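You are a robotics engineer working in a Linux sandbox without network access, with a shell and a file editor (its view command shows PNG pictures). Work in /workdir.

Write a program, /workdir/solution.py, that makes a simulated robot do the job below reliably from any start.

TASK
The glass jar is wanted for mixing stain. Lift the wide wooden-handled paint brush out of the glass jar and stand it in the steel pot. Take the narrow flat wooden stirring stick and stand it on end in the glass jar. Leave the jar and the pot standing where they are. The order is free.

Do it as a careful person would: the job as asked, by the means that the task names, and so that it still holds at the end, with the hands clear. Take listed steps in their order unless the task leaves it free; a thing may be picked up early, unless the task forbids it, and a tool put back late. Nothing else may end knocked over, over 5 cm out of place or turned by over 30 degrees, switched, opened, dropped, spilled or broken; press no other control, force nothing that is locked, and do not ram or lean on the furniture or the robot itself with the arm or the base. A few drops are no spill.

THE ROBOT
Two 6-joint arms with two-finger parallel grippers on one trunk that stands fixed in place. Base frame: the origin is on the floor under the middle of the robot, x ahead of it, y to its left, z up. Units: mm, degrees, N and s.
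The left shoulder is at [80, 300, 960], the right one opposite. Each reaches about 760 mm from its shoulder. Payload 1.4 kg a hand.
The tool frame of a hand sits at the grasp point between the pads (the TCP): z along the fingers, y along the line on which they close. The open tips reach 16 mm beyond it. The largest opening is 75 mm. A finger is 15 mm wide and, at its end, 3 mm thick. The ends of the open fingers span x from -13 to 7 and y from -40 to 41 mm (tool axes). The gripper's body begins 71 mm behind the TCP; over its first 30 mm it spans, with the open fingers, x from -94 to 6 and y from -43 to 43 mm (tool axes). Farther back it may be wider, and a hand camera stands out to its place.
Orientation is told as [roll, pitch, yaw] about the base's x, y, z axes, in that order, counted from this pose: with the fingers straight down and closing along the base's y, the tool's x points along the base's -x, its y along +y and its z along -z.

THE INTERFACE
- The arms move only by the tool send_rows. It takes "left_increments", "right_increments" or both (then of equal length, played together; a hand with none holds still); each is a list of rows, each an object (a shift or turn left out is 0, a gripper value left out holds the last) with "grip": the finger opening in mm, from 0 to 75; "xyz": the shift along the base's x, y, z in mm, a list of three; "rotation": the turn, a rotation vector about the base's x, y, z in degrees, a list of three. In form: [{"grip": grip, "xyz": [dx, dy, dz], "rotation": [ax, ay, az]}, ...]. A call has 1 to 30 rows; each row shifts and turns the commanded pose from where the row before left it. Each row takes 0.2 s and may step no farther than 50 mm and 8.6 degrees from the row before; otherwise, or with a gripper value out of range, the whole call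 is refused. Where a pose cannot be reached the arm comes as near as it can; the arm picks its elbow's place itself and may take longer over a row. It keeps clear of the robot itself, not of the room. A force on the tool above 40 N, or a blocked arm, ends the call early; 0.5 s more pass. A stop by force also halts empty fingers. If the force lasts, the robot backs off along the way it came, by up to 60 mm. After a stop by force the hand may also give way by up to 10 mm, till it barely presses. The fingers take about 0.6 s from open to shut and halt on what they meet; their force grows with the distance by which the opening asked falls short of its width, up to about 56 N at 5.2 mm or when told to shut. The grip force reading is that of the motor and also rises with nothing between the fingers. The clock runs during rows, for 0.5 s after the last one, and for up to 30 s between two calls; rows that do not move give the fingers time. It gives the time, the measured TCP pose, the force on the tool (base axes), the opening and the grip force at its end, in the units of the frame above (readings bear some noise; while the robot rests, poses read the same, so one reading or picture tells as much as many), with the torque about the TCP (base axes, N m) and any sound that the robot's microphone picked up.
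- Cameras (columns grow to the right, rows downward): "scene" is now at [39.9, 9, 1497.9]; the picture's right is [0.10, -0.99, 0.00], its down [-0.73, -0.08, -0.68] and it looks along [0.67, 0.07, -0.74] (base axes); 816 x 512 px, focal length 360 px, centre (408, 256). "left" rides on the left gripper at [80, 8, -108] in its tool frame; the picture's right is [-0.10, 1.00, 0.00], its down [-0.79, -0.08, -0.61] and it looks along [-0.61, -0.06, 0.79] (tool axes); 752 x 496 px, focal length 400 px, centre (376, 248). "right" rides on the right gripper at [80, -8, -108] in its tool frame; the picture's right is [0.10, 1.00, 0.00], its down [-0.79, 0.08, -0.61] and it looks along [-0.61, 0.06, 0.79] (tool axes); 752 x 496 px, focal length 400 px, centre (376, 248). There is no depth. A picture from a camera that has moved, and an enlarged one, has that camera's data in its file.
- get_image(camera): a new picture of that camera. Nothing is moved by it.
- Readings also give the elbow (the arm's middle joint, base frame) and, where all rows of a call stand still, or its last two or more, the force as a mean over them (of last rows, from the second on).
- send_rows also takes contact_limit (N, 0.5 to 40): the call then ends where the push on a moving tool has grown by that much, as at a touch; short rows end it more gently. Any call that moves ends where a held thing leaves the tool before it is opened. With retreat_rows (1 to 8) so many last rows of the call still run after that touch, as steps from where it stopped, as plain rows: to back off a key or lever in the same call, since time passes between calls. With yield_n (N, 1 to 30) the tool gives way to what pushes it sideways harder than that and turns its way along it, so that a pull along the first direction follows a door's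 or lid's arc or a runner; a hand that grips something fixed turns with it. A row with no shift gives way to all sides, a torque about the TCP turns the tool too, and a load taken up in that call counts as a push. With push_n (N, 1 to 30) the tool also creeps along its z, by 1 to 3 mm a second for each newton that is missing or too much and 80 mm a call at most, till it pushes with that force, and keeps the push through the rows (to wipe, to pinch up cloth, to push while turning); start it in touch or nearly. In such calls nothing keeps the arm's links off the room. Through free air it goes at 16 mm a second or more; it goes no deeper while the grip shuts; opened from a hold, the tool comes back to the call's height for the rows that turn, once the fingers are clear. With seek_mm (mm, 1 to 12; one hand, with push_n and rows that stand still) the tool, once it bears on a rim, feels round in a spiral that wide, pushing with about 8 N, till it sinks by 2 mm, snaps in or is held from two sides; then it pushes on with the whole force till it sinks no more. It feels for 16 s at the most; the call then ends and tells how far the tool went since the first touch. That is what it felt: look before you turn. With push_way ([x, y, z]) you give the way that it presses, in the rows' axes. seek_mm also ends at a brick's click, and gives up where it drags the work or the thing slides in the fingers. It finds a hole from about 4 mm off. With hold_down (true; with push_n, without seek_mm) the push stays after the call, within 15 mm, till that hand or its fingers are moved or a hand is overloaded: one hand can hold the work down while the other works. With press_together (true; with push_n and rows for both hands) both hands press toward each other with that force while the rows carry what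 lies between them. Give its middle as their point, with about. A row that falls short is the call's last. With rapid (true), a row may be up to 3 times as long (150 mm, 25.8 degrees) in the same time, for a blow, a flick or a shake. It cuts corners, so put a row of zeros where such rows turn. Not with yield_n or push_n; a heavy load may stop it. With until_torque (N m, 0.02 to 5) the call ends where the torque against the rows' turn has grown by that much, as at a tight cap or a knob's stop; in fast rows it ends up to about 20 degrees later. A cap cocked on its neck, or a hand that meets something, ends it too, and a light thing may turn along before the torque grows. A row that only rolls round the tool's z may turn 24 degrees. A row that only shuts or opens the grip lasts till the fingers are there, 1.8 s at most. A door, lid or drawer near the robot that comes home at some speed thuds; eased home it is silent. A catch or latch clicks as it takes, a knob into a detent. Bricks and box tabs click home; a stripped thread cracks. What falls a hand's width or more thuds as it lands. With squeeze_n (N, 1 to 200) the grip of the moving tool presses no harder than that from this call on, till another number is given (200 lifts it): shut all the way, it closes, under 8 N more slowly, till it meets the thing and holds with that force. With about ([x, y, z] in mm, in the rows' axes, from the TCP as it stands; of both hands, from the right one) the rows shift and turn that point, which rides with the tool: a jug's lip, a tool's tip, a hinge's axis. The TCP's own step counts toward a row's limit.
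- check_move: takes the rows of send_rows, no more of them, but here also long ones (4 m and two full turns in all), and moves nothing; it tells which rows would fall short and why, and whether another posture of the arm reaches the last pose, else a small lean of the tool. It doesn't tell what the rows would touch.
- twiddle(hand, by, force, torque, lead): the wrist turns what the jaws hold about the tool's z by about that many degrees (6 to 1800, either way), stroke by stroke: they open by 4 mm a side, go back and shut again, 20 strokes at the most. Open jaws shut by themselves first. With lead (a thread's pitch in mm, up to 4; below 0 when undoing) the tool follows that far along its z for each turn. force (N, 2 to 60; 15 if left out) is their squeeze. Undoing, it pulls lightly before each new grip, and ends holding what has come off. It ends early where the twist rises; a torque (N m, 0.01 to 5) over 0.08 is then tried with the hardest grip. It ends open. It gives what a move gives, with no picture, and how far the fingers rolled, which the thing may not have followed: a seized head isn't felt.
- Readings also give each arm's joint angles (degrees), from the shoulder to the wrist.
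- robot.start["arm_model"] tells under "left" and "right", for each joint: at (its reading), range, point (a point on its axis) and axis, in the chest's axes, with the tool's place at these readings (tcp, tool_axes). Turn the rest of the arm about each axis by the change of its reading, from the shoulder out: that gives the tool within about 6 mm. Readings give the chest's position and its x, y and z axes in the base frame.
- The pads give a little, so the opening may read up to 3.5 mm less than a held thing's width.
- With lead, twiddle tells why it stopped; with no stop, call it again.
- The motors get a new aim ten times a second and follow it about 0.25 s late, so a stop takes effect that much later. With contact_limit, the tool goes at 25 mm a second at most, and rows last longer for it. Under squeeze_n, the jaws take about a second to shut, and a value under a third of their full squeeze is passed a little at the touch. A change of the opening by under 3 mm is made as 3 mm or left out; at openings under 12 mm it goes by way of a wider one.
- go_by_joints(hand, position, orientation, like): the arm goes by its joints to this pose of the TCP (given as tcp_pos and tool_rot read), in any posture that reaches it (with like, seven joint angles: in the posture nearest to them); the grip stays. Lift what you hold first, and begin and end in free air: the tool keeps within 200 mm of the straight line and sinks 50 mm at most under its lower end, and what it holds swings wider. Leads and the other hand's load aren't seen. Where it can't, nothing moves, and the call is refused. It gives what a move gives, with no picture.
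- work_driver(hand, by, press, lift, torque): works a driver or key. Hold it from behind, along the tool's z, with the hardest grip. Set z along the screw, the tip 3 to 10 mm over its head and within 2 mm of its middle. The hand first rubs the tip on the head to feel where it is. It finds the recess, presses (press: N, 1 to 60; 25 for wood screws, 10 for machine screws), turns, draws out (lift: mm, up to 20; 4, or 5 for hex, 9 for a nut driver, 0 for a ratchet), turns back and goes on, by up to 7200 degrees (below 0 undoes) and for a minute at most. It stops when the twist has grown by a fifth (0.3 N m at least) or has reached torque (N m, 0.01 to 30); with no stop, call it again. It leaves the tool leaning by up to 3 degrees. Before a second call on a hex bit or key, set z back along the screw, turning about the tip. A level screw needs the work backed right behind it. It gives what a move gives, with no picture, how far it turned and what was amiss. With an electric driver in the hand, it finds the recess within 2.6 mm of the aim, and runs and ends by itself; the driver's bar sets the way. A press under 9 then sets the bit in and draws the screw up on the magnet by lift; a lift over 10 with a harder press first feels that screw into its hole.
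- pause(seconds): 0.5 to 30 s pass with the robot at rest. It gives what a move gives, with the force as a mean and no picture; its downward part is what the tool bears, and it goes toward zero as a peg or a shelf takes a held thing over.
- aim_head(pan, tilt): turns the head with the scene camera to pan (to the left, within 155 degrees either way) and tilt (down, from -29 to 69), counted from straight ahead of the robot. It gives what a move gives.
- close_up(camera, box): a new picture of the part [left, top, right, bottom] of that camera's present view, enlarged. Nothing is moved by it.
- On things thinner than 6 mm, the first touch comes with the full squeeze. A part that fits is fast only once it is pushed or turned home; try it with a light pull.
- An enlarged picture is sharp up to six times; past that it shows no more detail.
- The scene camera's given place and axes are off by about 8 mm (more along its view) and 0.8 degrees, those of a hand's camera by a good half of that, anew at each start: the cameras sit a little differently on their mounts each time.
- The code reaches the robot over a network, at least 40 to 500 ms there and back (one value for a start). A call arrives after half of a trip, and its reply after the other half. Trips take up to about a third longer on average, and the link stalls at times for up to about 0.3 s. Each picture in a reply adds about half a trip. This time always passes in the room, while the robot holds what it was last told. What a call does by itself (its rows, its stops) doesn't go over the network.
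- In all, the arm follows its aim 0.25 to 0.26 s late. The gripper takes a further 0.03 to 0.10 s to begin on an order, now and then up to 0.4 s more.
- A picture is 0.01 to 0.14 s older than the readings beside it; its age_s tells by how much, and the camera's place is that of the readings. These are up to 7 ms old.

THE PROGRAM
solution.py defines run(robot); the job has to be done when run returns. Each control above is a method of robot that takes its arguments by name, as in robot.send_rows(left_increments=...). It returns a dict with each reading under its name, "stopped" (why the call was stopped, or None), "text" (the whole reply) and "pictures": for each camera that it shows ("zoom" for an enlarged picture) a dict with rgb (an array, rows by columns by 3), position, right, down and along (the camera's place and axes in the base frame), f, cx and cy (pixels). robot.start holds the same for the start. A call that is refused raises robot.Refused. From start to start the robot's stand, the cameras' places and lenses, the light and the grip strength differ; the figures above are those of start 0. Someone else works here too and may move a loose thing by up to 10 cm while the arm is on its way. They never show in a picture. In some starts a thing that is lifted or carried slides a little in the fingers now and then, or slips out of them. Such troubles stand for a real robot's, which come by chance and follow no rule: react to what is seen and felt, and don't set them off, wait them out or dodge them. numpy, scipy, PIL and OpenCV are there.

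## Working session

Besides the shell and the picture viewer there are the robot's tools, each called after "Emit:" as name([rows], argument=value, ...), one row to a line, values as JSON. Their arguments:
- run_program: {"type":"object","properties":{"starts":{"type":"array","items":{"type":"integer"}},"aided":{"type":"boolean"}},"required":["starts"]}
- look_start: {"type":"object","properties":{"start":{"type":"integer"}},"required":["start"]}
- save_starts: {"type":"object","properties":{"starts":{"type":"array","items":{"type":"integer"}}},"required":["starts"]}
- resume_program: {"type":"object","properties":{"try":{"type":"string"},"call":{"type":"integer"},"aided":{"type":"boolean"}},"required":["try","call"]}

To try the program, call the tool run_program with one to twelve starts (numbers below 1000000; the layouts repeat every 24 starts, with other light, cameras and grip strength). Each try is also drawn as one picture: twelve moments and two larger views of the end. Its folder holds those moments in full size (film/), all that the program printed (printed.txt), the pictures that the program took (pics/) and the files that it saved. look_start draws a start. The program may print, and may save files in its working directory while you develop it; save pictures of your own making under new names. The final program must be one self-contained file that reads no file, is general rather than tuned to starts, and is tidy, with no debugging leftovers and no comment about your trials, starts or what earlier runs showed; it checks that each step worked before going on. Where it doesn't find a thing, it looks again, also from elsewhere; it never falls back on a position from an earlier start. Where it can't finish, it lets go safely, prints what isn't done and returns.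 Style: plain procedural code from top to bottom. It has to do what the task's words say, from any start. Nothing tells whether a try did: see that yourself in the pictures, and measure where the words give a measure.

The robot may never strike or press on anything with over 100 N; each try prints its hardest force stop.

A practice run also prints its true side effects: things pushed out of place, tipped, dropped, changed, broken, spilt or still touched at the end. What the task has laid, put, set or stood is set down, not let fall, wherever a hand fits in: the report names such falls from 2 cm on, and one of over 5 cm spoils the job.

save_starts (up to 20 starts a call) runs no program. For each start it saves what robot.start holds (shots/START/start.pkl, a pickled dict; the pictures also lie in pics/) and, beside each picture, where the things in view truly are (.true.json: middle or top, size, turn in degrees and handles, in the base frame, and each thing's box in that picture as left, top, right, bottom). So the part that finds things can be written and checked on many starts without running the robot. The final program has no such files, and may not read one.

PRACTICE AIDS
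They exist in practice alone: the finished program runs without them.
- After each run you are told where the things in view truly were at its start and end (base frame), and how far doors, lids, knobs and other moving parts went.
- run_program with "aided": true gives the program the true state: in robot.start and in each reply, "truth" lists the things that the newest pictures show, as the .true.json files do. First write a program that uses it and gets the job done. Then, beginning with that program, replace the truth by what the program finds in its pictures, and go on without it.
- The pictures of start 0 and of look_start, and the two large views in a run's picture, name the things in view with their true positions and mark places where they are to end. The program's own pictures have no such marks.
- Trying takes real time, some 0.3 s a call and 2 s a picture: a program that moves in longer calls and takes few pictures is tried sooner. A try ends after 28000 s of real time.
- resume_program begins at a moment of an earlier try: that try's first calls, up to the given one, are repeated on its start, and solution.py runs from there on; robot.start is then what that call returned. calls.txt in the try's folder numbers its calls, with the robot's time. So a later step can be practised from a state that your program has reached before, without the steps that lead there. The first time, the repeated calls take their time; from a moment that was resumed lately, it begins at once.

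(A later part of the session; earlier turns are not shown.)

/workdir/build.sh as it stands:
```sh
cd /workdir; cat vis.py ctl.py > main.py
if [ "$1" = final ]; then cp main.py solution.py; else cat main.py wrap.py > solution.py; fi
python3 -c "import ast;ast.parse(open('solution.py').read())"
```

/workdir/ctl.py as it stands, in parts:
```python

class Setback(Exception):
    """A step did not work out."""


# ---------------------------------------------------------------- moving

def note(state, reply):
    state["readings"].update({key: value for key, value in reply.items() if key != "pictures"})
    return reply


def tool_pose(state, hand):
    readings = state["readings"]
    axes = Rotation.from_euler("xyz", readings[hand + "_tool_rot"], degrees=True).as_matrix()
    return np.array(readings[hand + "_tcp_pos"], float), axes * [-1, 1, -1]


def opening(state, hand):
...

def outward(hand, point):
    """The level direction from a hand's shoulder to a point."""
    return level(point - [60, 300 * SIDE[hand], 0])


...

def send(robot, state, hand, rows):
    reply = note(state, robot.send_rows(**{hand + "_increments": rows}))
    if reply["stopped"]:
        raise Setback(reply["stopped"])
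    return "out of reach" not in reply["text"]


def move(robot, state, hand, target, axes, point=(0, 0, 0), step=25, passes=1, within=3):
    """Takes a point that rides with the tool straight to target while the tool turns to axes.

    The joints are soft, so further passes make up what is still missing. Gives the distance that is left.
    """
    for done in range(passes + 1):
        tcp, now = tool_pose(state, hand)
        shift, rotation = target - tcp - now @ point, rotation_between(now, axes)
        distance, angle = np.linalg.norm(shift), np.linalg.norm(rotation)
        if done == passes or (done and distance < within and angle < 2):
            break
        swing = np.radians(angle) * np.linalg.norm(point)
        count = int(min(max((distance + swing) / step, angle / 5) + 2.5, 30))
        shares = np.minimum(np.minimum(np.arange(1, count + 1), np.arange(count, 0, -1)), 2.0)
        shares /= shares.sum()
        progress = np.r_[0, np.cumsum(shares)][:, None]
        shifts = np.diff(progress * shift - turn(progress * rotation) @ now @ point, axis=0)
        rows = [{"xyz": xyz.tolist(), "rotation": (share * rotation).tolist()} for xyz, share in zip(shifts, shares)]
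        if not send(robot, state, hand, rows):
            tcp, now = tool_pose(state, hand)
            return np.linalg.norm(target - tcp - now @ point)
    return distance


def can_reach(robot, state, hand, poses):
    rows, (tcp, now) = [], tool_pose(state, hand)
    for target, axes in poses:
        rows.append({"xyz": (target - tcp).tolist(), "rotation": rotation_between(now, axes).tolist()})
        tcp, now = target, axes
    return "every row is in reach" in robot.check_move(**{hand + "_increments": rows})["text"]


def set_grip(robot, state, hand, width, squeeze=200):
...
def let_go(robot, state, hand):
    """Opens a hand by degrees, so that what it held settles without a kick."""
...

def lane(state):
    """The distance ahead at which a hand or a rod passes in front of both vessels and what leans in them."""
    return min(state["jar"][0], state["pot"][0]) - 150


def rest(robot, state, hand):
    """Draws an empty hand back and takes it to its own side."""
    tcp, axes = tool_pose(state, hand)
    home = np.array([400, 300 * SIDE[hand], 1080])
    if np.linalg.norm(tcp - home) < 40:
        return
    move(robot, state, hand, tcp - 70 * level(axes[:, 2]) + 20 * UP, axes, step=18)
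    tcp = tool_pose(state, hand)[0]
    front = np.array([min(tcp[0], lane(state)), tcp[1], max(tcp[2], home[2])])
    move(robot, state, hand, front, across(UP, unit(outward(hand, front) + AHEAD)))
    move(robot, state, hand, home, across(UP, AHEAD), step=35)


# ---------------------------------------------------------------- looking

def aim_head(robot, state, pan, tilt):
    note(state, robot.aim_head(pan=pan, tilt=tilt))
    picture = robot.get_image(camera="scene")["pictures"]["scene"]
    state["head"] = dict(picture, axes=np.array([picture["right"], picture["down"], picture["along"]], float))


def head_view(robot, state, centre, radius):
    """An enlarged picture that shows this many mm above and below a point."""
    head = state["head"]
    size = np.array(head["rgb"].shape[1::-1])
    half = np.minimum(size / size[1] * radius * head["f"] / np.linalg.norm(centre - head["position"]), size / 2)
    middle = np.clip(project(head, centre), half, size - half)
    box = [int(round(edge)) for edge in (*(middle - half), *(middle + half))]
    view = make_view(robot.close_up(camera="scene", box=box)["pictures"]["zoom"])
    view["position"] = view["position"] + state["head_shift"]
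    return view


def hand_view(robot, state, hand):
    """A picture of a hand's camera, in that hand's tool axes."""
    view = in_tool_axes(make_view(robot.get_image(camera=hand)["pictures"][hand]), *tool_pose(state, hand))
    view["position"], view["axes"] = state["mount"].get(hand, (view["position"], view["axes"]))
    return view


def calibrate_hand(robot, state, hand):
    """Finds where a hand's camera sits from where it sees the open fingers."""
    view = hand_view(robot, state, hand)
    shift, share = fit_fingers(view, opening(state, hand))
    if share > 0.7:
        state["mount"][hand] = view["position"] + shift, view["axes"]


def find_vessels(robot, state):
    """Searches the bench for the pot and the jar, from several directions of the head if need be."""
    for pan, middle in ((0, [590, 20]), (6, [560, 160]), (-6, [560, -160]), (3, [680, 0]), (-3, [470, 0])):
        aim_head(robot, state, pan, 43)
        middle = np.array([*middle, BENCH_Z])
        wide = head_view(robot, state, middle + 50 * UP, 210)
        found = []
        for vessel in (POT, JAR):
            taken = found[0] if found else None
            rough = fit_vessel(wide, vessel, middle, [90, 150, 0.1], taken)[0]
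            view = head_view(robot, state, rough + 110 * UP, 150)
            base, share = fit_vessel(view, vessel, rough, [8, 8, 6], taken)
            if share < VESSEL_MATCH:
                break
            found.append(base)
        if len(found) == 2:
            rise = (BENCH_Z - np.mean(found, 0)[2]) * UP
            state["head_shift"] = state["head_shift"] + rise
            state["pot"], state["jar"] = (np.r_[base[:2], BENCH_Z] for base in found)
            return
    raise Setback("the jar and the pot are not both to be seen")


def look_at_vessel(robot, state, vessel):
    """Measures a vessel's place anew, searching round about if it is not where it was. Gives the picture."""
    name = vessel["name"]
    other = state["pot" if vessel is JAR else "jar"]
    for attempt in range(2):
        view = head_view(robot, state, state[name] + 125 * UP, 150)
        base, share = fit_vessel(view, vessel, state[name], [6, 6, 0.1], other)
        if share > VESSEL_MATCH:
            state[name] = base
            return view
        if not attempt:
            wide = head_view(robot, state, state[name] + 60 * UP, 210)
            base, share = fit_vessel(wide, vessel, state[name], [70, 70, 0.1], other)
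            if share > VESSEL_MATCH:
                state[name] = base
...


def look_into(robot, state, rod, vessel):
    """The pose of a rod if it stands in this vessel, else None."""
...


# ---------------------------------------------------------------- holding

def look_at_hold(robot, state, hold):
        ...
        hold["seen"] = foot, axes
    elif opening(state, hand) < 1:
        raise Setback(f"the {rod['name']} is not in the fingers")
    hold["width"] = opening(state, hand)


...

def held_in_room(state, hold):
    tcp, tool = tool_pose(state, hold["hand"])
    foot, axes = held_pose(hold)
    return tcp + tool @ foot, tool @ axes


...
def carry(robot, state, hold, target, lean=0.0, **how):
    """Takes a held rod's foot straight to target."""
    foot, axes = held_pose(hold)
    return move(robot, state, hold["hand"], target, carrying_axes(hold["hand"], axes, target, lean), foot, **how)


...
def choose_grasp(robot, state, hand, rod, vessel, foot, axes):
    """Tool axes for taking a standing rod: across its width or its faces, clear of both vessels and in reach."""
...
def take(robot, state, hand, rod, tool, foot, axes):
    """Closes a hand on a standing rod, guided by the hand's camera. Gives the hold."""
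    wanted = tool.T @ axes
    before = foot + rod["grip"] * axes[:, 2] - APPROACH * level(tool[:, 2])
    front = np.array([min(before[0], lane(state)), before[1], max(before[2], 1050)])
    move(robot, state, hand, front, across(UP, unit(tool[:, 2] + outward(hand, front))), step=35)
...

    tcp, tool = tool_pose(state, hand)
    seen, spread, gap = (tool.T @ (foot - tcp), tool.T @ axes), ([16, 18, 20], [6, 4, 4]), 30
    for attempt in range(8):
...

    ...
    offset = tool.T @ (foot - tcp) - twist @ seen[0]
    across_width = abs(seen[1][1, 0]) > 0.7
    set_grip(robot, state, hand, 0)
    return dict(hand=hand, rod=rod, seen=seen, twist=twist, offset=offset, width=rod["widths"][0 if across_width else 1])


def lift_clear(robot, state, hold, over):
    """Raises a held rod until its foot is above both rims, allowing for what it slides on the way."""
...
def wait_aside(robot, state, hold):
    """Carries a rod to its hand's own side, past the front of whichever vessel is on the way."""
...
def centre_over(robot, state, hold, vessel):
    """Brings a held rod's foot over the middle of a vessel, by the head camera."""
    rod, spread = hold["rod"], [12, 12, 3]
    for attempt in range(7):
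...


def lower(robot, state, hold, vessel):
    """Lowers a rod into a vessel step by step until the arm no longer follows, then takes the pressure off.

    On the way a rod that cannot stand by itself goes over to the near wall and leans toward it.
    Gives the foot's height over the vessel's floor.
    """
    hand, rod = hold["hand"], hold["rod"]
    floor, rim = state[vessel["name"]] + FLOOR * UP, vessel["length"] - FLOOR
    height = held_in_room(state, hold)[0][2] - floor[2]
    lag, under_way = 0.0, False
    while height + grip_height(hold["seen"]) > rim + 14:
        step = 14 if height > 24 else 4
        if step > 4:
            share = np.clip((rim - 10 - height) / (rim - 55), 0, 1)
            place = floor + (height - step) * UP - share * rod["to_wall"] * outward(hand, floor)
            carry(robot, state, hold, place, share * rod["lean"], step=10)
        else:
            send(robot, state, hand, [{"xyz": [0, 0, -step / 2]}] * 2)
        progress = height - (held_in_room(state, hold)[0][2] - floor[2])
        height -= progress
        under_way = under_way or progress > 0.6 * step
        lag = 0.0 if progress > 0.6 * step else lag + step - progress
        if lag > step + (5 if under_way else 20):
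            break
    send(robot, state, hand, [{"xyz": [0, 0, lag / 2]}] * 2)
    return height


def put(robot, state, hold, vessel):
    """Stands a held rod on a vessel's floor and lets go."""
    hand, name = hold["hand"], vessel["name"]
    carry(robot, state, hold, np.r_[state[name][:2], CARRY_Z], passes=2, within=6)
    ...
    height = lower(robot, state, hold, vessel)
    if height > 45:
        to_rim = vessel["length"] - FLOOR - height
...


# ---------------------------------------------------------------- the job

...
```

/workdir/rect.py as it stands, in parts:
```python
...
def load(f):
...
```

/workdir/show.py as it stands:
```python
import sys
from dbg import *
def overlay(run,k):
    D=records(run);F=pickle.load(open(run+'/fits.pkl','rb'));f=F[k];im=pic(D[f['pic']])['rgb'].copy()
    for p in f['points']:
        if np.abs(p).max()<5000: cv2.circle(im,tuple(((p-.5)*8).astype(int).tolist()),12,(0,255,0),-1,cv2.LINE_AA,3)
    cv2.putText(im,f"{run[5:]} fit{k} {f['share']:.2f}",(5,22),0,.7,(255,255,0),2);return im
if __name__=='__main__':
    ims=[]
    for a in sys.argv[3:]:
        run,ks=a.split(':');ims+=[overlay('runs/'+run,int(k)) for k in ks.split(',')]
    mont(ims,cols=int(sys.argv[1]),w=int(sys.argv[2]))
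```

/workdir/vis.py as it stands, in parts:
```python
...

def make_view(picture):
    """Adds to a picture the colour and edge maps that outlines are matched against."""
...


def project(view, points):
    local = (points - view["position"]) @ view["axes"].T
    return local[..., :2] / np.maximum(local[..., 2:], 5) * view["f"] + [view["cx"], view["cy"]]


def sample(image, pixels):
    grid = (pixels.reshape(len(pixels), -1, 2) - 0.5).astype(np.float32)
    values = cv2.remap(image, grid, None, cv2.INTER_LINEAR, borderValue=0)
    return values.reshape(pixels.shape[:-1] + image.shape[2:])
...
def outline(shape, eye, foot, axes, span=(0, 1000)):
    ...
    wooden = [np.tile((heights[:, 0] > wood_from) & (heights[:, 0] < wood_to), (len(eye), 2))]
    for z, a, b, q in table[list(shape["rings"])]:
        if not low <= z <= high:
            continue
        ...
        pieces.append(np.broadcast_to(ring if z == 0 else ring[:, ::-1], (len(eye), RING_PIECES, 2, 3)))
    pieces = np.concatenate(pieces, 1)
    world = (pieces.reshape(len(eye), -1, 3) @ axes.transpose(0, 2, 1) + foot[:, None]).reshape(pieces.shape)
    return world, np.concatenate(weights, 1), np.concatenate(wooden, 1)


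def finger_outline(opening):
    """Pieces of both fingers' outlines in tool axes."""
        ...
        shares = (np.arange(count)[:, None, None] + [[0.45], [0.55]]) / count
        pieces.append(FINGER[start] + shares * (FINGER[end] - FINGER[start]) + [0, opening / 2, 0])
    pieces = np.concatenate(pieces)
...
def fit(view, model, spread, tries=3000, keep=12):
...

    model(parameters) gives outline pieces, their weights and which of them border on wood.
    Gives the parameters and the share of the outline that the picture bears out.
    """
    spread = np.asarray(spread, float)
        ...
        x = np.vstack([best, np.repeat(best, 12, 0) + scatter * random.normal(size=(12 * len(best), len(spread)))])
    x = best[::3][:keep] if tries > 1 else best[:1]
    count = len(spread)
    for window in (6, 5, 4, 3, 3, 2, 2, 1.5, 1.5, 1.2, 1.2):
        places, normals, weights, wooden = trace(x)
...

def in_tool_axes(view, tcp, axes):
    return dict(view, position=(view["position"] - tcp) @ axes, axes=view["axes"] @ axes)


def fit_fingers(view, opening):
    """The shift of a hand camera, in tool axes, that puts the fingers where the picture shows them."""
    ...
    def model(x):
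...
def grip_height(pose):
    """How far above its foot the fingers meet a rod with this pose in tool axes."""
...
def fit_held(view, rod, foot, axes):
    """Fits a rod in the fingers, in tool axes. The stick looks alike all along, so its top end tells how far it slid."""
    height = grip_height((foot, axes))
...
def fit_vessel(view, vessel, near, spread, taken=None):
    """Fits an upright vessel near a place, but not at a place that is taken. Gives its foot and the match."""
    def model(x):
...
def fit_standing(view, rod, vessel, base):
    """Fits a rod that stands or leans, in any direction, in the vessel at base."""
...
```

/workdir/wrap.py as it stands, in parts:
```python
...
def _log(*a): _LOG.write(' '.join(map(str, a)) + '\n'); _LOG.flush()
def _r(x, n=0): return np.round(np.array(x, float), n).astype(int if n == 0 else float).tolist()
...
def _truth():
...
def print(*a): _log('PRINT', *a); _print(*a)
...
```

```bash
cd /workdir && cp vis.py vis_v2.py && cp ctl.py ctl_v2.py && python3 - <<'E'
v=open('vis.py').read()
head='''"""Stands the paint brush in the steel pot and the stirring stick in the glass jar.

One hand lifts the stick out of the pot and waits aside with it. The other takes the brush from the jar
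to the pot, and then the stick goes into the jar. Brush and stick are both called rods here.
Things are found by matching their outlines to the pictures. The arms' readings are only roughly true,
so each hand is guided onto its rod by its own camera, and over a vessel by the head camera.
Lengths are in mm and angles in degrees. A thing's pose is its foot and its axes (width, thickness, length).
"""
import itertools

import cv2
import numpy as np
from scipy.spatial.transform import Rotation

UP = np.array([0.0, 0.0, 1.0])
AHEAD = np.array([1.0, 0.0, 0.0])
SIDE = {"left": 1, "right": -1}
HOME = {hand: np.array([400.0, 300 * side, 1080]) for hand, side in SIDE.items()}
HEAD_AIMS = ((0, 43), (10, 46), (-10, 46), (5, 39), (-5, 50))  # pan, tilt

BENCH_Z = 850.0
FLOOR = 4.0  # thickness of a vessel's floor
CARRY_Z = BENCH_Z + 160  # height of a carried rod's foot, above both rims
LIFT_LEAN = 14.0  # a rod is lifted leaning toward the shoulder, which keeps the wrist in reach
APPROACH = 75.0  # distance from a rod at which the hand's camera takes over
DEPTH = 7.0  # how far the TCP goes past a rod's axis
EMPTY = 0.6  # fingers that shut further than this hold nothing
ATTEMPTS = 8

# Shares of an outline that a picture must bear out.
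FINGER_MATCH, VESSEL_MATCH, APPROACH_MATCH, HOLD_MATCH = 0.7, 0.5, 0.5, 0.4

# The shapes of things, with heights counted from the foot.
#   sections: height, half width, half thickness and roundness (1 square, 2 round)
#   rings: the sections that show as a line round the thing, each drawn in RING_PIECES pieces
#   wood: the heights between which it is wooden
#   match: the share of a rod's outline that must show when it is sought
#   grip, widths: where a rod is held, and the fingers' opening across its width and across its faces
#   to_wall, lean: how far off a vessel's middle a rod is set down, and how much it then leans to the rim
RING_PIECES = 24
BRUSH = dict(name="brush", length=210.0, rings=(0, 2, 3, 7), wood=(76, 195), match=0.52,
             grip=152.0, widths=(20, 10), to_wall=0.0, lean=0.0,
             sections=np.array([[0, 19.1, 5.9, 1.3], [44, 19.1, 7.0, 1.15], [44.1, 20.0, 8.0, 1.2],
                                [72.5, 20.0, 8.0, 1.2], [72.6, 18.7, 7.0, 1.55], [99, 8.0, 6.0, 1.6],
                                [160.5, 10.8, 5.8, 1.65], [210, 5.5, 4.6, 1.55]]))
STICK = dict(name="stick", length=250.0, rings=(0, 1), wood=(-1, 251), match=0.38,
             grip=195.0, widths=(22, 2), to_wall=16.0, lean=5.0,
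             sections=np.array([[0, 12.0, 2.0, 1.02], [250, 12.0, 2.0, 1.02]]))
JAR = dict(name="jar", length=110.0, rings=(0, 1), wood=(0, 0),
           sections=np.array([[0, 33.5, 33.5, 2], [110, 35.3, 35.3, 2]]))
POT = dict(name="pot", length=130.0, rings=(0, 1), wood=(0, 0),
           sections=np.array([[0, 32.9, 32.9, 2], [130, 33.6, 33.6, 2]]))

# Corners of one finger in tool axes, with its pad at y = 0, and the edges between them (from, to, pieces).
FINGER = np.array([[5, 0, 15.5], [-8, 0, 13.7], [-45.8, 0, -41.8], [11.8, 0, -60.1],
                   [7.3, 1.6, 12.9], [7.7, 6.2, -14.3], [8.1, 21.5, -52]])
FINGER_EDGES = ((0, 1, 4), (1, 2, 8), (0, 3, 8), (0, 4, 3), (4, 5, 8), (5, 6, 8))

# Balls (middle in tool axes, radius) that enclose the open fingers, the gripper's body and its camera.
HAND_BALLS = np.array([[-3, 40, 0, 16], [-3, -40, 0, 16], [-17, 42, -45, 28], [-17, -42, -45, 28],
                       [-44, 0, -110, 62], [-44, 0, -190, 62], [40, 0, -108, 20], [80, 0, -108, 28]])


class Setback(Exception):
    """A step did not work out."""


# ---------------------------------------------------------------- geometry

def unit(vector):
    return vector / (np.linalg.norm(vector, axis=-1, keepdims=True) + 1e-12)


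def level(direction):
    return unit(direction * [1, 1, 0])


def turn(degrees):
    return Rotation.from_rotvec(degrees, degrees=True).as_matrix()


def rotation_between(start, end):
    return Rotation.from_matrix(end @ start.T).as_rotvec(degrees=True)


def outward(hand, point):
    """The level direction from a hand's shoulder to a point."""
    return level(point - [60, 300 * SIDE[hand], 0])


def across(axis, heading):
    """Tool axes for holding a rod with this axis, the fingers pointing as near to heading as they can."""
    along = unit(heading - axis * (heading @ axis))
    return np.stack([-axis, np.cross(axis, along), along], -1)


def leaning(heading, degrees):
    """The upright direction, leaned back from heading."""
    return np.cos(np.radians(degrees)) * UP - np.sin(np.radians(degrees)) * heading


# ---------------------------------------------------------------- matching outlines to pictures

'''
body=v[v.index('def make_view'):]
body=body.replace('''def project(view, points):
''','''def project(view, points):
    """The pixels at which a view shows these points."""
''').replace('''def sample(image, pixels):
''','''def sample(image, pixels):
    """An image's values at these pixels, 0 outside it."""
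''').replace("x = best[::3][:keep] if tries > 1 else best[:1]\n    count = len(spread)\n","\n    x, count = best[::3][:keep], len(spread)\n")
body=body.replace('''    model(parameters) gives outline pieces, their weights and which of them border on wood.
''','''    model(parameters) gives outline pieces, their weights and which of them border on wood.
    A random search picks candidates, which are then drawn onto ever nearer edges by least squares.
''')
body=body.replace('''def in_tool_axes(view, tcp, axes):
    return dict(view, position=(view["position"] - tcp) @ axes, axes=view["axes"] @ axes)


''','')
body=body.replace("def finger_outline(opening):","def finger_outline(width):").replace("[0, opening / 2, 0]","[0, width / 2, 0]").replace("def fit_fingers(view, opening):","def fit_fingers(view, width):").replace("finger_outline(opening)","finger_outline(width)")
body=body.replace('"""Fits a rod in the fingers, in tool axes. The stick looks alike all along, so its top end tells how far it slid."""','"""Fits a rod in the fingers, in tool axes. The stick looks alike all along, so its top tells how far it slid."""')
body=body.replace("    for z, a, b, q in table[list","\n    for z, a, b, q in table[list").replace("    pieces = np.concatenate(pieces, 1)\n    world","\n    pieces = np.concatenate(pieces, 1)\n    world")
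open('vis.py','w').write(head+body.rstrip()+'\n')

c=open('ctl.py').read()
def cut(a,b):
    global c
    i=c.index(a);j=c.index(b,i);c=c[:i]+c[j:]
def rep(a,b):
    global c
    assert c.count(a)==1,(a,c.count(a));c=c.replace(a,b)
def span(a,b,new):
    global c
    i=c.index(a);j=c.index(b,i) if b else len(c);c=c[:i]+new+c[j:]
cut('class Setback','# ---------------------------------------------------------------- moving')
cut('def outward','def send')
rep('''def note(state, reply):
''','''def note(state, reply):
    """Keeps the readings of a reply."""
''')
rep('''def tool_pose(state, hand):
''','''def tool_pose(state, hand):
    """A hand's TCP and tool axes as the arm reads them."""
''')
rep('''def send(robot, state, hand, rows):
''','''def send(robot, state, hand, rows):
    """Plays rows on one hand. Tells whether they were all in reach."""
''')
span('def move(','def can_reach','''def move(robot, state, hand, target, axes, point=(0, 0, 0), step=25, passes=1, within=3):
    """Takes a point that rides with the tool straight to target while the tool turns to axes.

    The joints are soft, so further passes make up what is still missing.
    """
    for done in range(passes):
        tcp, now = tool_pose(state, hand)
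        shift, rotation = target - tcp - now @ point, rotation_between(now, axes)
        distance, angle = np.linalg.norm(shift), np.linalg.norm(rotation)
        if done and distance < within and angle < 2:
            return
        swing = np.radians(angle) * np.linalg.norm(point)
        count = int(min(max((distance + swing) / step, angle / 5) + 2.5, 30))
        shares = np.minimum(np.minimum(np.arange(1, count + 1), np.arange(count, 0, -1)), 2.0)
        shares /= shares.sum()
        progress = np.r_[0, np.cumsum(shares)][:, None]
        shifts = np.diff(progress * shift - turn(progress * rotation) @ now @ point, axis=0)
        rows = [{"xyz": xyz.tolist(), "rotation": (share * rotation).tolist()} for xyz, share in zip(shifts, shares)]
        if not send(robot, state, hand, rows):
            return


''')
rep('''def can_reach(robot, state, hand, poses):
''','''def can_reach(robot, state, hand, poses):
    """Whether a hand can go through these poses in turn."""
''')
span('def lane(','# ---------------------------------------------------------------- looking','''def lane(state):
    """The distance ahead at which a hand passes in front of both vessels and what leans in them."""
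    return min((state[name][0] - 150 for name in ("jar", "pot") if name in state), default=HOME["left"][0])


def rest(robot, state, hand):
    """Draws an empty hand back, or up if its fingers point down, and takes it to its own side."""
    tcp, axes = tool_pose(state, hand)
    if np.linalg.norm(tcp - HOME[hand]) < 40 and axes[0, 2] > 0.9:
        return
    if axes[2, 2] < -0.9:
        move(robot, state, hand, tcp + 75 * UP, turn([0, -10, 0]) @ axes)
    else:
        move(robot, state, hand, tcp - 70 * level(axes[:, 2]) + 20 * UP, axes, step=18)
        tcp = tool_pose(state, hand)[0]
        front = np.array([min(tcp[0], lane(state)), tcp[1], max(tcp[2], HOME[hand][2])])
        move(robot, state, hand, front, across(UP, unit(outward(hand, front) + AHEAD)))
    move(robot, state, hand, HOME[hand], across(UP, AHEAD), step=30)


''')
span('def aim_head(','def head_view','''def turn_head(robot, state):
    """Turns the head to its next direction."""
    pan, tilt = next(state["aims"])
    note(state, robot.aim_head(pan=pan, tilt=tilt))
    state["head"] = make_view(robot.get_image(camera="scene")["pictures"]["scene"])


''')
span('def hand_view(','def look_at_vessel','''def hand_view(robot, state, hand):
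    """A picture of a hand's camera, in that hand's tool axes."""
    view = make_view(robot.get_image(camera=hand)["pictures"][hand])
    tcp, tool = tool_pose(state, hand)
    position, axes = state["mount"].get(hand, ((view["position"] - tcp) @ tool, view["axes"] @ tool))
    return dict(view, position=position, axes=axes)


def calibrate_hand(robot, state, hand):
    """Finds where a hand's camera sits from where it sees the open fingers, unless that is known."""
    if hand not in state["mount"]:
        view = hand_view(robot, state, hand)
        shift, share = fit_fingers(view, opening(state, hand))
        if share > FINGER_MATCH:
            state["mount"][hand] = view["position"] + shift, view["axes"]


def find_vessels(robot, state):
    """Searches the bench for the pot and the jar, part by part and with the head turned anew each time."""
    for x, y in ((600, 0), (560, 160), (560, -160), (690, 0), (470, 0)):
        turn_head(robot, state)
        middle = np.array([x, y, BENCH_Z])
        wide = head_view(robot, state, middle + 50 * UP, 210)
        found = []
        for vessel in (POT, JAR):
            taken = found[0] if found else None
            rough = fit_vessel(wide, vessel, middle, [90, 150, 0.1], taken)[0]
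            view = head_view(robot, state, rough + 110 * UP, 150)
            base, share = fit_vessel(view, vessel, rough, [8, 8, 6], taken)
            if share < VESSEL_MATCH:
                break
            found.append(base)
        if len(found) == 2:
            state["head_shift"] = state["head_shift"] + (BENCH_Z - np.mean(found, 0)[2]) * UP
            state["pot"], state["jar"] = (np.r_[base[:2], BENCH_Z] for base in found)
            return
    raise Setback("the jar and the pot are not both to be seen")


''')
rep('Gives the picture."""\n    name = vessel','Gives the view."""\n    name = vessel')
span('def look_into(','# ---------------------------------------------------------------- holding','''def look_from_side(robot, state, vessel):
    """A view of a vessel by the camera of the nearer free hand."""
    base, other = state[vessel["name"]], state["pot" if vessel is JAR else "jar"]
    hand = max(SIDE, key=lambda hand: (opening(state, hand) > 70, SIDE[hand] * (base - other)[1]))
    place = np.array([lane(state) - 40, base[1] + 150 * SIDE[hand], 1100])
    heading = level(base - place)
    move(robot, state, hand, place, across(leaning(heading, -52), heading), passes=2, within=10)
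    view = hand_view(robot, state, hand)
    tcp, tool = tool_pose(state, hand)
    view.update(position=tcp + tool @ view["position"], axes=view["axes"] @ tool.T)
    move(robot, state, hand, HOME[hand], across(UP, AHEAD))
    found = fit_vessel(view, vessel, base, [30, 30, 30])[0]
    return dict(view, position=view["position"] + base - found)


''')
rep('''    elif opening(state, hand) < 1:
        raise Setback(f"the {rod['name']} is not in the fingers")
''','')
rep('''def held_in_room(state, hold):
''','''def held_in_room(state, hold):
    """Foot and axes of a held rod in the base frame."""
''')
rep('    return move(robot, state, hold["hand"], target','    move(robot, state, hold["hand"], target')
rep("([16, 18, 20], [6, 4, 4]), 30","([22, 22, 22], [6, 4, 4]), 30")
rep('''    """Closes a hand on a standing rod, guided by the hand's camera. Gives the hold."""''','''    """Closes a hand on a standing rod, guided by the hand's camera.

    Gives the hold: the rod's pose as that camera sees it, and the twist and offset from there to the arm's readings.
    """''')
rep('''    across_width = abs(seen[1][1, 0]) > 0.7
''','''    width = rod["widths"][0 if abs(seen[1][1, 0]) > 0.7 else 1]
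''')
rep('width=rod["widths"][0 if across_width else 1])','width=width)')
rep('''hold["rod"], [12, 12, 3]''','''hold["rod"], [15, 15, 3]''')
span('def lower(','def put(','''def lower(robot, state, hold, vessel):
    """Lowers a rod into a vessel step by step until the arm no longer follows, then takes the pressure off.

    Just below the rim, a rod that cannot stand by itself goes over to the near wall and leans toward it.
    The joints stick when they set off or turn back, so there the arm may fall further behind.
    Gives the foot's height over the vessel's floor.
    """
    hand, rod = hold["hand"], hold["rod"]
    floor, rim = state[vessel["name"]] + FLOOR * UP, vessel["length"] - FLOOR
    height = held_in_room(state, hold)[0][2] - floor[2]
    lag, under_way = 0.0, False
    while height + grip_height(hold["seen"]) > rim + 14:
        step = 14 if height > 24 else 4
        if step > 4:
            share = np.clip((rim - 10 - height + step) / 30, 0, 1)
            place = floor + (height - step) * UP - share * rod["to_wall"] * outward(hand, floor)
            carry(robot, state, hold, place, share * rod["lean"], step=10)
        else:
            send(robot, state, hand, [{"xyz": [0, 0, -step / 2]}] * 2)
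        progress = height - (held_in_room(state, hold)[0][2] - floor[2])
        height -= progress
        under_way = under_way or progress > 0.6 * step
        lag = 0.0 if progress > 0.6 * step else lag + step - progress
        may_stick = not under_way or 12 < height < rim - 20
        if lag > step + (22 if may_stick else 5):
            break
    send(robot, state, hand, [{"xyz": [0, 0, lag / 2]}] * 2)
    return height


''')
rep('if height > 45:','if height > 30:')
span('# ---------------------------------------------------------------- the job',None,'''def lay_down(robot, state, hold):
    """Lays a rod that waits aside on the front of the bench, foot first, and lets go."""
    hand = hold["hand"]
    place = np.array([lane(state) + 40, held_in_room(state, hold)[0][1] + 30 * SIDE[hand], BENCH_Z])
    flat = across(unit(np.array([0, -SIDE[hand], 0.08])), -UP)
    move(robot, state, hand, place + 230 * UP, flat, passes=2, within=10)
    move(robot, state, hand, place + 65 * UP, flat, step=15)
    for _ in range(12):
        height = tool_pose(state, hand)[0][2]
        send(robot, state, hand, [{"xyz": [0, 0, -4]}] * 2)
        if height - tool_pose(state, hand)[0][2] < 2:
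            break
    let_go(robot, state, hand)


# ---------------------------------------------------------------- the job

def other_job(state, job):
    return next(other for other in state["jobs"] if other is not job)


def is_done(job):
    return job["checked"] and job["stands"] is job["goal"]


def locate(robot, state, job):
    """Looks which vessel a rod stands in, with the head and then from the side. Gives its pose there."""
    rod, taken = job["rod"], other_job(state, job)["stands"]
    vessels = sorted((vessel for vessel in (JAR, POT) if vessel is not taken), key=lambda v: v is not job["stands"])
    for look, vessel in itertools.product((look_at_vessel, look_from_side), vessels):
        view = look(robot, state, vessel)
        foot, axes, share = fit_standing(view, rod, vessel, state[vessel["name"]])
        if share > rod["match"]:
            job.update(stands=vessel, checked=True)
            return foot, axes
    job.update(stands=None, checked=True)
    raise Setback(f"the {rod['name']} stands in neither vessel")


def fetch(robot, state, job, pose):
    """Lifts a rod out of the vessel it stands in, by choice with the hand on its goal's side."""
    rod, vessel = job["rod"], job["stands"]
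    toward_goal = state[job["goal"]["name"]][1] - state[vessel["name"]][1]
    for hand in sorted(SIDE, key=lambda hand: -SIDE[hand] * toward_goal):
        tool = choose_grasp(robot, state, hand, rod, vessel, *pose) if opening(state, hand) > 70 else None
        if tool is not None:
            job.update(hold=take(robot, state, hand, rod, tool, *pose), stands=None, checked=False)
            lift_clear(robot, state, job["hold"], state[vessel["name"]])
            return
    raise Setback(f"no free hand can get at the {rod['name']}")


def step_aside(robot, state, hand):
    """Takes a hand to its own side, with whatever it still holds. Gives that hold, if any."""
    note(state, robot.pause(seconds=0.5))
    for job in state["jobs"]:
        hold = job["hold"]
        if hold and hold["hand"] == hand:
            if EMPTY < opening(state, hand) < 70:
                lift_clear(robot, state, hold, held_in_room(state, hold)[0])
                wait_aside(robot, state, hold)
                return hold
            job["hold"] = None
    if opening(state, hand) < 70:
        set_grip(robot, state, hand, 75)
    calibrate_hand(robot, state, hand)
    rest(robot, state, hand)
    return None


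def next_job(state):
    """The job to go on with, or None when both are done."""
    def rank(job):
        if not job["hold"]:
            return 0 if not job["checked"] else 3 if job["stands"] else 4
        if other_job(state, job)["stands"] is job["goal"]:
            return 5
        return 1 if job["rod"] is BRUSH else 2

    return min((job for job in state["jobs"] if not is_done(job)), key=rank, default=None)


def advance(robot, state, job):
    """Stands a job's rod in its goal if it is held. Otherwise looks where it is, and fetches it if need be."""
    if job["hold"]:
        hand = job["hold"]["hand"]
        put(robot, state, job["hold"], job["goal"])
        job.update(hold=None, stands=job["goal"])
        other_job(state, job)["checked"] = False
        rest(robot, state, hand)
        return
    pose = locate(robot, state, job)
    if not is_done(job):
        fetch(robot, state, job, pose)
        if next_job(state) is not job:
            wait_aside(robot, state, job["hold"])


def give_up(robot, state):
    """Lays down whatever is still held, takes the hands clear and says what is not done."""
    for hand in SIDE:
        try:
            hold = step_aside(robot, state, hand)
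            if hold:
                lay_down(robot, state, hold)
                rest(robot, state, hand)
        except (Setback, robot.Refused) as setback:
            print(f"The {hand} hand lets go where it is: {setback}")
            let_go(robot, state, hand)
    for job in state["jobs"]:
        if not is_done(job):
            print(f"Not done: the {job['rod']['name']} is not seen to stand in the {job['goal']['name']}.")


def run(robot):
    jobs = [dict(rod=STICK, stands=POT, goal=JAR, hold=None, checked=False),
            dict(rod=BRUSH, stands=JAR, goal=POT, hold=None, checked=False)]
    state = dict(jobs=jobs, readings={}, mount={}, aims=itertools.cycle(HEAD_AIMS), head_shift=np.zeros(3))
    for _ in range(ATTEMPTS):
        try:
            for hand in SIDE:
                step_aside(robot, state, hand)
            find_vessels(robot, state)
            while (job := next_job(state)) is not None:
                advance(robot, state, job)
            print("Done: the brush stands in the pot and the stick in the jar.")
            return
        except (Setback, robot.Refused) as setback:
            print(f"Setback: {setback}")
    give_up(robot, state)
''')
open('ctl.py','w').write(c)
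E
sh build.sh dev; python3 -m pyflakes main.py 2>&1 | head; awk 'length>120{print FILENAME": "FNR}' main.py; wc -l main.py
```

```text
python3.13: No module named pyflakes
844 main.py
```

```bash
cd /workdir && python3 - <<'E'
c=open('ctl.py').read()
a='''            print(f"The {hand} hand lets go where it is: {setback}")
            let_go(robot, state, hand)
'''
b='''            print(f"The {hand} hand stays where it is: {setback}")
            if opening(state, hand) < 70:
                let_go(robot, state, hand)
'''
assert a in c; open('ctl.py','w').write(c.replace(a,b))
E
cat > build.sh <<'E'
cd /workdir; cat vis.py ctl.py > main.py
if [ "$1" = final ]; then cp main.py solution.py; else cat main.py wrap.py $2 > solution.py; fi
python3 -c "import ast;ast.parse(open('solution.py').read())"
E
cat > hook_giveup.py <<'E'

ATTEMPTS = 2
def centre_over(robot, state, hold, vessel): raise Setback('forced')
_find_vessels = find_vessels
def find_vessels(robot, state):
    _find_vessels(robot, state)
    if 'sided' in state: return
    state['sided'] = 1
    for vessel in (JAR, POT):
        view = look_from_side(robot, state, vessel)
        for rod in (BRUSH, STICK):
            f, a, s = fit_standing(view, rod, vessel, state[vessel['name']])
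            _log('SIDE', vessel['name'], rod['name'], round(s, 2), _r(f + a[:, 2] * rod['length'] / 2), '|', _truth())
_give_up = give_up
def give_up(robot, state):
    _give_up(robot, state)
    for vessel in (JAR, POT):
        view = look_from_side(robot, state, vessel)
        for rod in (BRUSH, STICK):
            f, a, s = fit_standing(view, rod, vessel, state[vessel['name']])
            _log('SIDE empty', vessel['name'], rod['name'], round(s, 2))
E
sh build.sh dev hook_giveup.py
```

```text
(no output)
```

Emit:
run_program(starts=[0,1,2], aided=true)

```text
start 0: the program ran to its end; ended at 186 s after 112 calls; force stops 0; side effects: none; picture: runs/018_start0/film.png
truly, at the start (base frame, mm): stain brush middle [650.0, 80.0, 959.0], turned -90.0 degrees; stick pot middle [650.0, -80.0, 915.0], turned -90.0 degrees; stir stick middle [625.0, -80.0, 975.0], turned -90.0 degrees; brush jar middle [650.0, 80.0, 905.0], turned -90.0 degrees; toe kick block middle [785.0, 240.0, 869.0], turned -90.0 degrees; drawer liner panel middle [810.0, -340.0, 856.0], turned -90.0 degrees; staple gun middle [830.0, -200.0, 894.0], turned -82.0 degrees; wall cleat middle [775.0, 530.0, 869.0], turned -88.0 degrees; staple gun lever middle [829.0, -200.0, 967.0], turned to -0.0 degrees (shut 0.0, open 19.0)
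truly, at the end (base frame, mm): stain brush middle [550.0, -338.0, 858.0], turned 2.0 degrees; stick pot middle [650.0, -80.0, 915.0], turned -90.0 degrees; stir stick middle [540.0, 389.0, 852.0], turned -178.0 degrees; brush jar middle [650.0, 80.0, 905.0], turned -90.0 degrees; nail middle [795.0, 290.0, 898.0], slid to 0.0 (shut 0.0, open 14.0); toe kick block middle [785.0, 240.0, 869.0], turned -90.0 degrees; nail middle [795.0, 190.0, 898.0], slid to 0.0 (shut 0.0, open 14.0)
truly, parts that move: staple gun lever turns from 0 (shut) to 19 (open) degrees: -0 at the start, -0 to -0 on the way, -0 at the end; nail slides from 0 (shut) to 14 (open) mm: 0 at the start, 0 to 0 on the way, 0 at the end
Setback: forced
Setback: forced
Not done: the stick is not seen to stand in the jar.
Not done: the brush is not seen to stand in the pot.

start 1: the program ran to its end; ended at 223 s after 135 calls; force stops 0; side effects: none; picture: runs/018_start1/film.png
truly, at the start (base frame, mm): stain brush middle [550.0, 80.0, 959.0], turned -90.0 degrees; stick pot middle [550.0, -80.0, 915.0], turned -90.0 degrees; stir stick middle [525.0, -80.0, 975.0], turned -90.0 degrees; brush jar middle [550.0, 80.0, 905.0], turned -90.0 degrees; toe kick block middle [685.0, 240.0, 869.0], turned -90.0 degrees; drawer liner panel middle [710.0, -340.0, 856.0], turned -90.0 degrees; staple gun middle [730.0, -200.0, 894.0], turned -82.0 degrees; staple gun lever middle [729.0, -200.0, 967.0], turned to -0.0 degrees (shut 0.0, open 19.0); wall cleat middle [675.0, 530.0, 869.0], turned -88.0 degrees; felted display panel middle [710.0, -40.0, 859.0], turned -92.0 degrees; shelf pin rail middle [810.0, 230.0, 859.0], turned -87.0 degrees; screw gun plug middle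 [780.0, -535.0, 853.0], turned 110.0 degrees
truly, at the end (base frame, mm): stain brush middle [426.0, -400.0, 858.0], turned -4.0 degrees; stick pot middle [550.0, -80.0, 915.0], turned -90.0 degrees; stir stick middle [456.0, 373.0, 852.0], turned 178.0 degrees; brush jar middle [550.0, 80.0, 905.0], turned -90.0 degrees; staple gun lever middle [729.0, -200.0, 967.0], turned to -0.0 degrees (shut 0.0, open 19.0); nail middle [695.0, 290.0, 898.0], slid to 0.0 (shut 0.0, open 14.0); toe kick block middle [685.0, 240.0, 869.0], turned -90.0 degrees; staple gun middle [730.0, -200.0, 894.0], turned -82.0 degrees; nail middle [695.0, 190.0, 898.0], slid to 0.0 (shut 0.0, open 14.0); drawer liner panel middle [710.0, -340.0, 856.0], turned -90.0 degrees; wall cleat middle [675.0, 530.0, 869.0], turned -88.0 degrees
truly, parts that move: staple gun lever turns from 0 (shut) to 19 (open) degrees: -0 at the start, -0 to -0 on the way, -0 at the end; nail slides from 0 (shut) to 14 (open) mm: 0 at the start, 0 to 0 on the way, 0 at the end
Setback: stopped in row 16 (right hand): the held thing left the tool; the commanded pose is now the measured one
Setback: forced
Not done: the stick is not seen to stand in the jar.
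Not done: the brush is not seen to stand in the pot.

start 2: the program ran to its end; ended at 274 s after 139 calls; force stops 0; side effects: none; picture: runs/018_start2/film.png
truly, at the start (base frame, mm): stain brush middle [600.0, 130.0, 959.0], turned -90.0 degrees; stick pot middle [600.0, -30.0, 915.0], turned -90.0 degrees; stir stick middle [575.0, -30.0, 975.0], turned -90.0 degrees; brush jar middle [600.0, 130.0, 905.0], turned -90.0 degrees; toe kick block middle [735.0, 290.0, 869.0], turned -90.0 degrees; drawer liner panel middle [760.0, -290.0, 856.0], turned -90.0 degrees; staple gun middle [780.0, -150.0, 894.0], turned -82.0 degrees; staple gun lever middle [779.0, -150.0, 967.0], turned to -0.0 degrees (shut 0.0, open 19.0); wall cleat middle [725.0, 580.0, 869.0], turned -88.0 degrees
truly, at the end (base frame, mm): stain brush middle [499.0, -300.0, 858.0], turned -1.0 degrees; stick pot middle [600.0, -30.0, 915.0], turned -90.0 degrees; stir stick middle [499.0, 412.0, 852.0], turned -178.0 degrees; brush jar middle [600.0, 130.0, 905.0], turned -90.0 degrees; nail middle [745.0, 340.0, 898.0], slid to 0.0 (shut 0.0, open 14.0); nail middle [745.0, 240.0, 898.0], slid to 0.0 (shut 0.0, open 14.0); toe kick block middle [735.0, 290.0, 869.0], turned -90.0 degrees; staple gun lever middle [779.0, -150.0, 967.0], turned to -0.0 degrees (shut 0.0, open 19.0)
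truly, parts that move: staple gun lever turns from 0 (shut) to 19 (open) degrees: -0 at the start, -0 to -0 on the way, -0 at the end; nail slides from 0 (shut) to 14 (open) mm: 0 at the start, 0 to 0 on the way, 0 at the end
Setback: the right hand's camera does not find the brush
Setback: forced
Not done: the stick is not seen to stand in the jar.
Not done: the brush is not seen to stand in the pot.
```

```bash
cd /workdir && grep -h "SIDE" runs/018_start*/log.txt | cut -c1-130; grep -h "REACH\|STOP" runs/018_start*/log.txt | cut -c1-60,170-330; grep -h "^OPEN" runs/018_start*/log.txt | cut -c1-120;  grep -B14 "does not find" runs/018_start2/log.txt | cut -c1-150
```

```text
SIDE jar brush 0.8 [663, 89, 959] |  brush [650, 80, 959] y-90 t0 f854 stick [625, -80, 975] y-90 t15 f854 [650, 80] [650, -80]
SIDE jar stick 0.52 [695, 58, 967] |  brush [650, 80, 959] y-90 t0 f854 stick [625, -80, 975] y-90 t15 f854 [650, 80] [650, -80]
SIDE pot brush 0.75 [658, -53, 956] |  brush [650, 80, 959] y-90 t0 f854 stick [625, -80, 975] y-90 t15 f854 [650, 80] [650, -80]
SIDE pot stick 0.89 [666, -42, 967] |  brush [650, 80, 959] y-90 t0 f854 stick [625, -80, 975] y-90 t15 f854 [650, 80] [650, -80]
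SIDE empty jar brush 0.28
SIDE empty jar stick 0.15
SIDE empty pot brush 0.2
SIDE empty pot stick 0.19
SIDE jar brush 0.79 [555, 90, 959] |  brush [550, 80, 959] y-90 t0 f854 stick [525, -80, 975] y-90 t15 f854 [550, 80] [550, -80]
SIDE jar stick 0.44 [565, 84, 978] |  brush [550, 80, 959] y-90 t0 f854 stick [525, -80, 975] y-90 t15 f854 [550, 80] [550, -80]
SIDE pot brush 0.71 [545, -64, 954] |  brush [550, 80, 959] y-90 t0 f854 stick [525, -80, 975] y-90 t15 f854 [550, 80] [550, -80]
SIDE pot stick 0.86 [553, -48, 969] |  brush [550, 80, 959] y-90 t0 f854 stick [525, -80, 975] y-90 t15 f854 [550, 80] [550, -80]
SIDE empty jar brush 0.3
SIDE empty jar stick 0.18
SIDE empty pot brush 0.16
SIDE empty pot stick 0.24
SIDE jar brush 0.83 [608, 118, 959] |  brush [600, 130, 959] y-90 t0 f854 stick [575, -30, 975] y-90 t15 f854 [600, 130] [600, -30
SIDE jar stick 0.5 [619, 109, 977] |  brush [600, 130, 959] y-90 t0 f854 stick [575, -30, 975] y-90 t15 f854 [600, 130] [600, -30]
SIDE pot brush 0.76 [594, -32, 958] |  brush [600, 130, 959] y-90 t0 f854 stick [575, -30, 975] y-90 t15 f854 [600, 130] [600, -30
SIDE pot stick 0.8 [581, -43, 977] |  brush [600, 130, 959] y-90 t0 f854 stick [575, -30, 975] y-90 t15 f854 [600, 130] [600, -30]
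SIDE empty jar brush 0.39
SIDE empty jar stick 0.19
SIDE empty pot brush 0.23
SIDE empty pot stick 0.3
#75 116.1 give_up>give_up>lay_down l [574, 299, 1144] F[-3, ]  REACH n't take that pose from this posture; short by 4.0 mm and 3.0 degrees)
#93 147.2 give_up>give_up>lay_down r [565, -282, 1123] F[2, 80]  REACH n't take that pose from this posture; short by 3.0 mm and 4.0 degrees)
#55 92.0 advance>fetch>lift_clear>carry r [531, 66, 1113] F[STOP stopped in row 16 (right hand): the held thing left the tool; the commanded pose is now the measured one
#95 148.3 give_up>give_up>lay_down l [464, 299, 1107] F[-3, 0]  REACH  4 at its end (1 is at the shoulder); short by 5.0 mm and 5.0 degrees)
#115 182.4 give_up>give_up>lay_down r [464, -292, 1130] F[-680]  REACH  4 at its end (1 is at the shoulder); short by 5.0 mm and 5.0 degrees)
#98 185.3 give_up>give_up>lay_down l [519, 334, 1113] F[0, 0]  REACH  4 at its end (1 is at the shoulder); short by 4.0 mm and 4.0 degrees)
#118 224.9 give_up>give_up>lay_down r [517, -253, 1103] F[7,30]  REACH  4 at its end (1 is at the shoulder); short by 3.0 mm and 4.0 degrees)
OPEN left |  brush [645, -89, 1112] y-67 t1 f1007 stick [541, 390, 872] y-178 t84 f857 [650, 80] [650, -80]
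OPEN right |  brush [551, -340, 877] y2 t87 f862 stick [540, 389, 852] y-178 t90 f850 [650, 80] [650, -80]
OPEN left |  brush [546, -77, 1117] y-67 t3 f1011 stick [454, 374, 871] y177 t85 f857 [550, 80] [550, -80]
OPEN right |  brush [428, -402, 878] y-5 t89 f868 stick [456, 373, 852] y178 t90 f850 [550, 80] [550, -80]
OPEN left |  brush [597, -26, 1126] y-62 t4 f1020 stick [495, 413, 870] y-178 t85 f855 [600, 130] [600, -30]
OPEN right |  brush [495, -301, 876] y0 t87 f862 stick [499, 412, 852] y-178 t90 f850 [600, 130] [600, -30]
#49 101.1 advance>fetch>take r [636, 129, 989] F[3, 5, 2] w74.9 | brush [600, 130, 959] y-90 t0 f854 stick [560, 322, 1135] y-84 t7 f1011 [600, 130] [
   fit24 pic21 advance>fetch>take>fit_near>fit_thing [7.1, -0.1, -3.2, 0.0, 1.8, -0.6] 0.91 (0.6s)
#51 103.9 advance>fetch>take r [634, 128, 971] F[-3, -2, -1] w74.9 | brush [600, 130, 959] y-90 t0 f854 stick [560, 322, 1136] y-84 t7 f1011 [600, 130
#52 105.4 advance>fetch>take r [633, 128, 972] F[0, 1, -2] w74.9 | brush [600, 130, 959] y-90 t0 f854 stick [560, 323, 1136] y-84 t7 f1011 [600, 130] 
#53 106.9 advance>fetch>take r [633, 130, 984] F[8, 7, -2] w74.9 | brush [600, 130, 959] y-90 t0 f854 stick [560, 323, 1136] y-84 t7 f1011 [600, 130] 
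   fit25 pic22 advance>fetch>take>fit_near>fit_thing [-7.9, 3.4, -2.0, -0.1, 0.6, 1.0] 0.87 (0.6s)
#55 109.6 advance>fetch>take r [634, 130, 981] F[7, 9, -4] w74.9 | brush [600, 130, 959] y-90 t0 f854 stick [560, 323, 1136] y-84 t7 f1011 [600, 130] 
#56 111.1 advance>fetch>take r [631, 133, 1001] F[-7, -7, -2] w74.9 | brush [600, 130, 959] y-90 t0 f854 stick [560, 323, 1136] y-84 t7 f1011 [600, 13
#57 112.7 advance>fetch>take r [630, 134, 1005] F[-8, -9, 0] w74.9 | brush [600, 130, 959] y-90 t0 f854 stick [560, 323, 1136] y-84 t7 f1011 [600, 130
   fit26 pic23 advance>fetch>take>fit_near>fit_thing [-0.6, 1.5, 2.4, 0.0, 0.2, -0.6] 0.92 (0.6s)
#59 115.4 advance>fetch>take r [632, 136, 1002] F[-5, -4, 4] w74.9 | brush [600, 130, 959] y-90 t0 f854 stick [560, 323, 1136] y-84 t7 f1011 [600, 130
#60 116.9 advance>fetch>take r [633, 134, 963] F[2, 3, -1] w74.9 | brush [600, 130, 959] y-90 t0 f854 stick [560, 323, 1136] y-84 t7 f1011 [600, 130] 
#61 118.6 advance>fetch>take r [634, 133, 1023] F[-4, -4, 2] w74.9 | brush [600, 130, 959] y-90 t0 f854 stick [560, 323, 1136] y-84 t7 f1011 [600, 130
   fit27 pic24 advance>fetch>take>fit_near>fit_thing [0.5, -9.9, 8.7, 0.3, -1.0, 1.3] 0.50 (0.6s)
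PRINT Setback: the right hand's camera does not find the brush
```

```bash
cd /workdir && grep -B32 "does not find" runs/018_start2/log.txt | sed 's/| brush.*//; s/advance>fetch>//' | head -20| cut -c1-150; python3 - <<'E'
import pickle
D=pickle.load(open('runs/018_start2/data.pkl','rb'))
for i,d in enumerate(D[17:26]): print(i+17,d['where'][-30:],d['state']['right_joint angles'],d['state']['right_tool_rot'])
E
python3 show.py 3 544 018_start0:6,7,9 018_start0:12 018_start1:12 018_start2:12
```

```text
#34 72.5 lift_clear>carry l [585, -19, 1193] F[0, 0, -3] w21.7 
   fit18 pic16 lift_clear>look_at_hold>look_at_hold>fit_held>fit_near>fit_thing [0.0, 0.4, -0.8, -0.3, -0.2, -0.4] 0.92 (0.3s)
   HOLD stick grip 194 at [0, 0, -8] axis [1, -1] w 21.7 footz 1008 |  brush [600, 130, 959] y-90 t0 f854 stick [583, -22, 1130] y-118 t15 f1009 [600,
#36 75.9 advance>wait_aside>carry l [528, 44, 1212] F[3, -3, 1] w21.7 
#37 79.0 advance>wait_aside>carry l [530, 212, 1197] F[2, -2, 0] w21.7 
#38 81.6 advance>wait_aside>carry l [572, 319, 1196] F[-4, -1, -3] w21.7 
   fit19 pic17 advance>wait_aside>look_at_hold>look_at_hold>fit_held>fit_near>fit_thing [-0.0, -0.5, 1.0, 0.4, 0.5, 0.3] 0.99 (0.3s)
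   HOLD stick grip 192 at [0, -1, -7] axis [0, -1] w 21.7 footz 1010 |  brush [600, 130, 959] y-90 t0 f854 stick [560, 321, 1134] y-85 t6 f1009 [600, 
   fit20 pic18 advance>locate>look_at_vessel>fit_vessel [-3.4, -0.7, -0.0] 0.78 (0.1s)
   fit21 pic18 advance>locate>fit_standing>fit_thing [-1.0, -1.6, -1.5, 0.6, -0.7] 0.85 (1.9s)
CHECK choose_grasp>can_reach every row is in reach
#42 89.3 take r [453, 115, 1053] F[-4, -6, 0] w74.9 
#43 91.6 take r [522, 127, 1007] F[-4, -4, 1] w74.9 
#44 92.9 take r [526, 122, 1006] F[-3, -3, 2] w74.9 
   fit22 pic19 take>fit_near>fit_thing [23.3, 10.5, 26.0, 0.5, -0.2, -1.6] 0.97 (0.5s)
#46 96.8 take r [604, 130, 985] F[-7, -8, 1] w74.9 
#47 98.1 take r [604, 131, 984] F[-4, -4, 1] w74.9 
   fit23 pic20 take>fit_near>fit_thing [-7.0, 0.3, 2.3, 0.2, 0.9, -0.3] 0.97 (0.5s)
#49 101.1 take r [636, 129, 989] F[3, 5, 2] w74.9 
   fit24 pic21 take>fit_near>fit_thing [7.1, -0.1, -3.2, 0.0, 1.8, -0.6] 0.91 (0.6s)
17 at_hold>look_at_hold>hand_view [0.5, -39.7, 0.0, 152.6, -22.6, 89.9, -0.5] [-60.9, -89.4, 61.4]
18 ocate>look_at_vessel>head_view [0.5, -39.7, 0.0, 152.6, -22.6, 89.9, -0.5] [-60.9, -89.4, 61.4]
19 advance>fetch>take>hand_view [54.9, 46.7, 0.0, 78.3, -35.3, 146.0, -1.7] [-95.5, -88.6, 94.4]
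20 advance>fetch>take>hand_view [49.2, 64.1, 0.0, 51.5, -26.6, 140.8, -3.6] [-104.1, -87.2, 102.6]
21 advance>fetch>take>hand_view [46.8, 73.4, 0.0, 31.1, -14.8, 138.6, -3.8] [-92.7, -86.4, 90.9]
22 advance>fetch>take>hand_view [47.1, 73.1, 0.0, 31.3, -12.7, 139.1, -2.0] [-70.8, -86.4, 68.8]
23 advance>fetch>take>hand_view [47.4, 73.7, 0.0, 25.6, -7.7, 139.4, -0.4] [-56.5, -88.2, 54.5]
24 advance>fetch>take>hand_view [47.2, 76.7, 0.0, 16.6, -3.5, 139.3, -0.1] [151.5, -89.9, -153.6]
25 at_hold>look_at_hold>hand_view [47.2, 78.0, 0.0, 15.8, -2.9, 139.3, -0.1] [-53.0, -89.0, 50.9]
```

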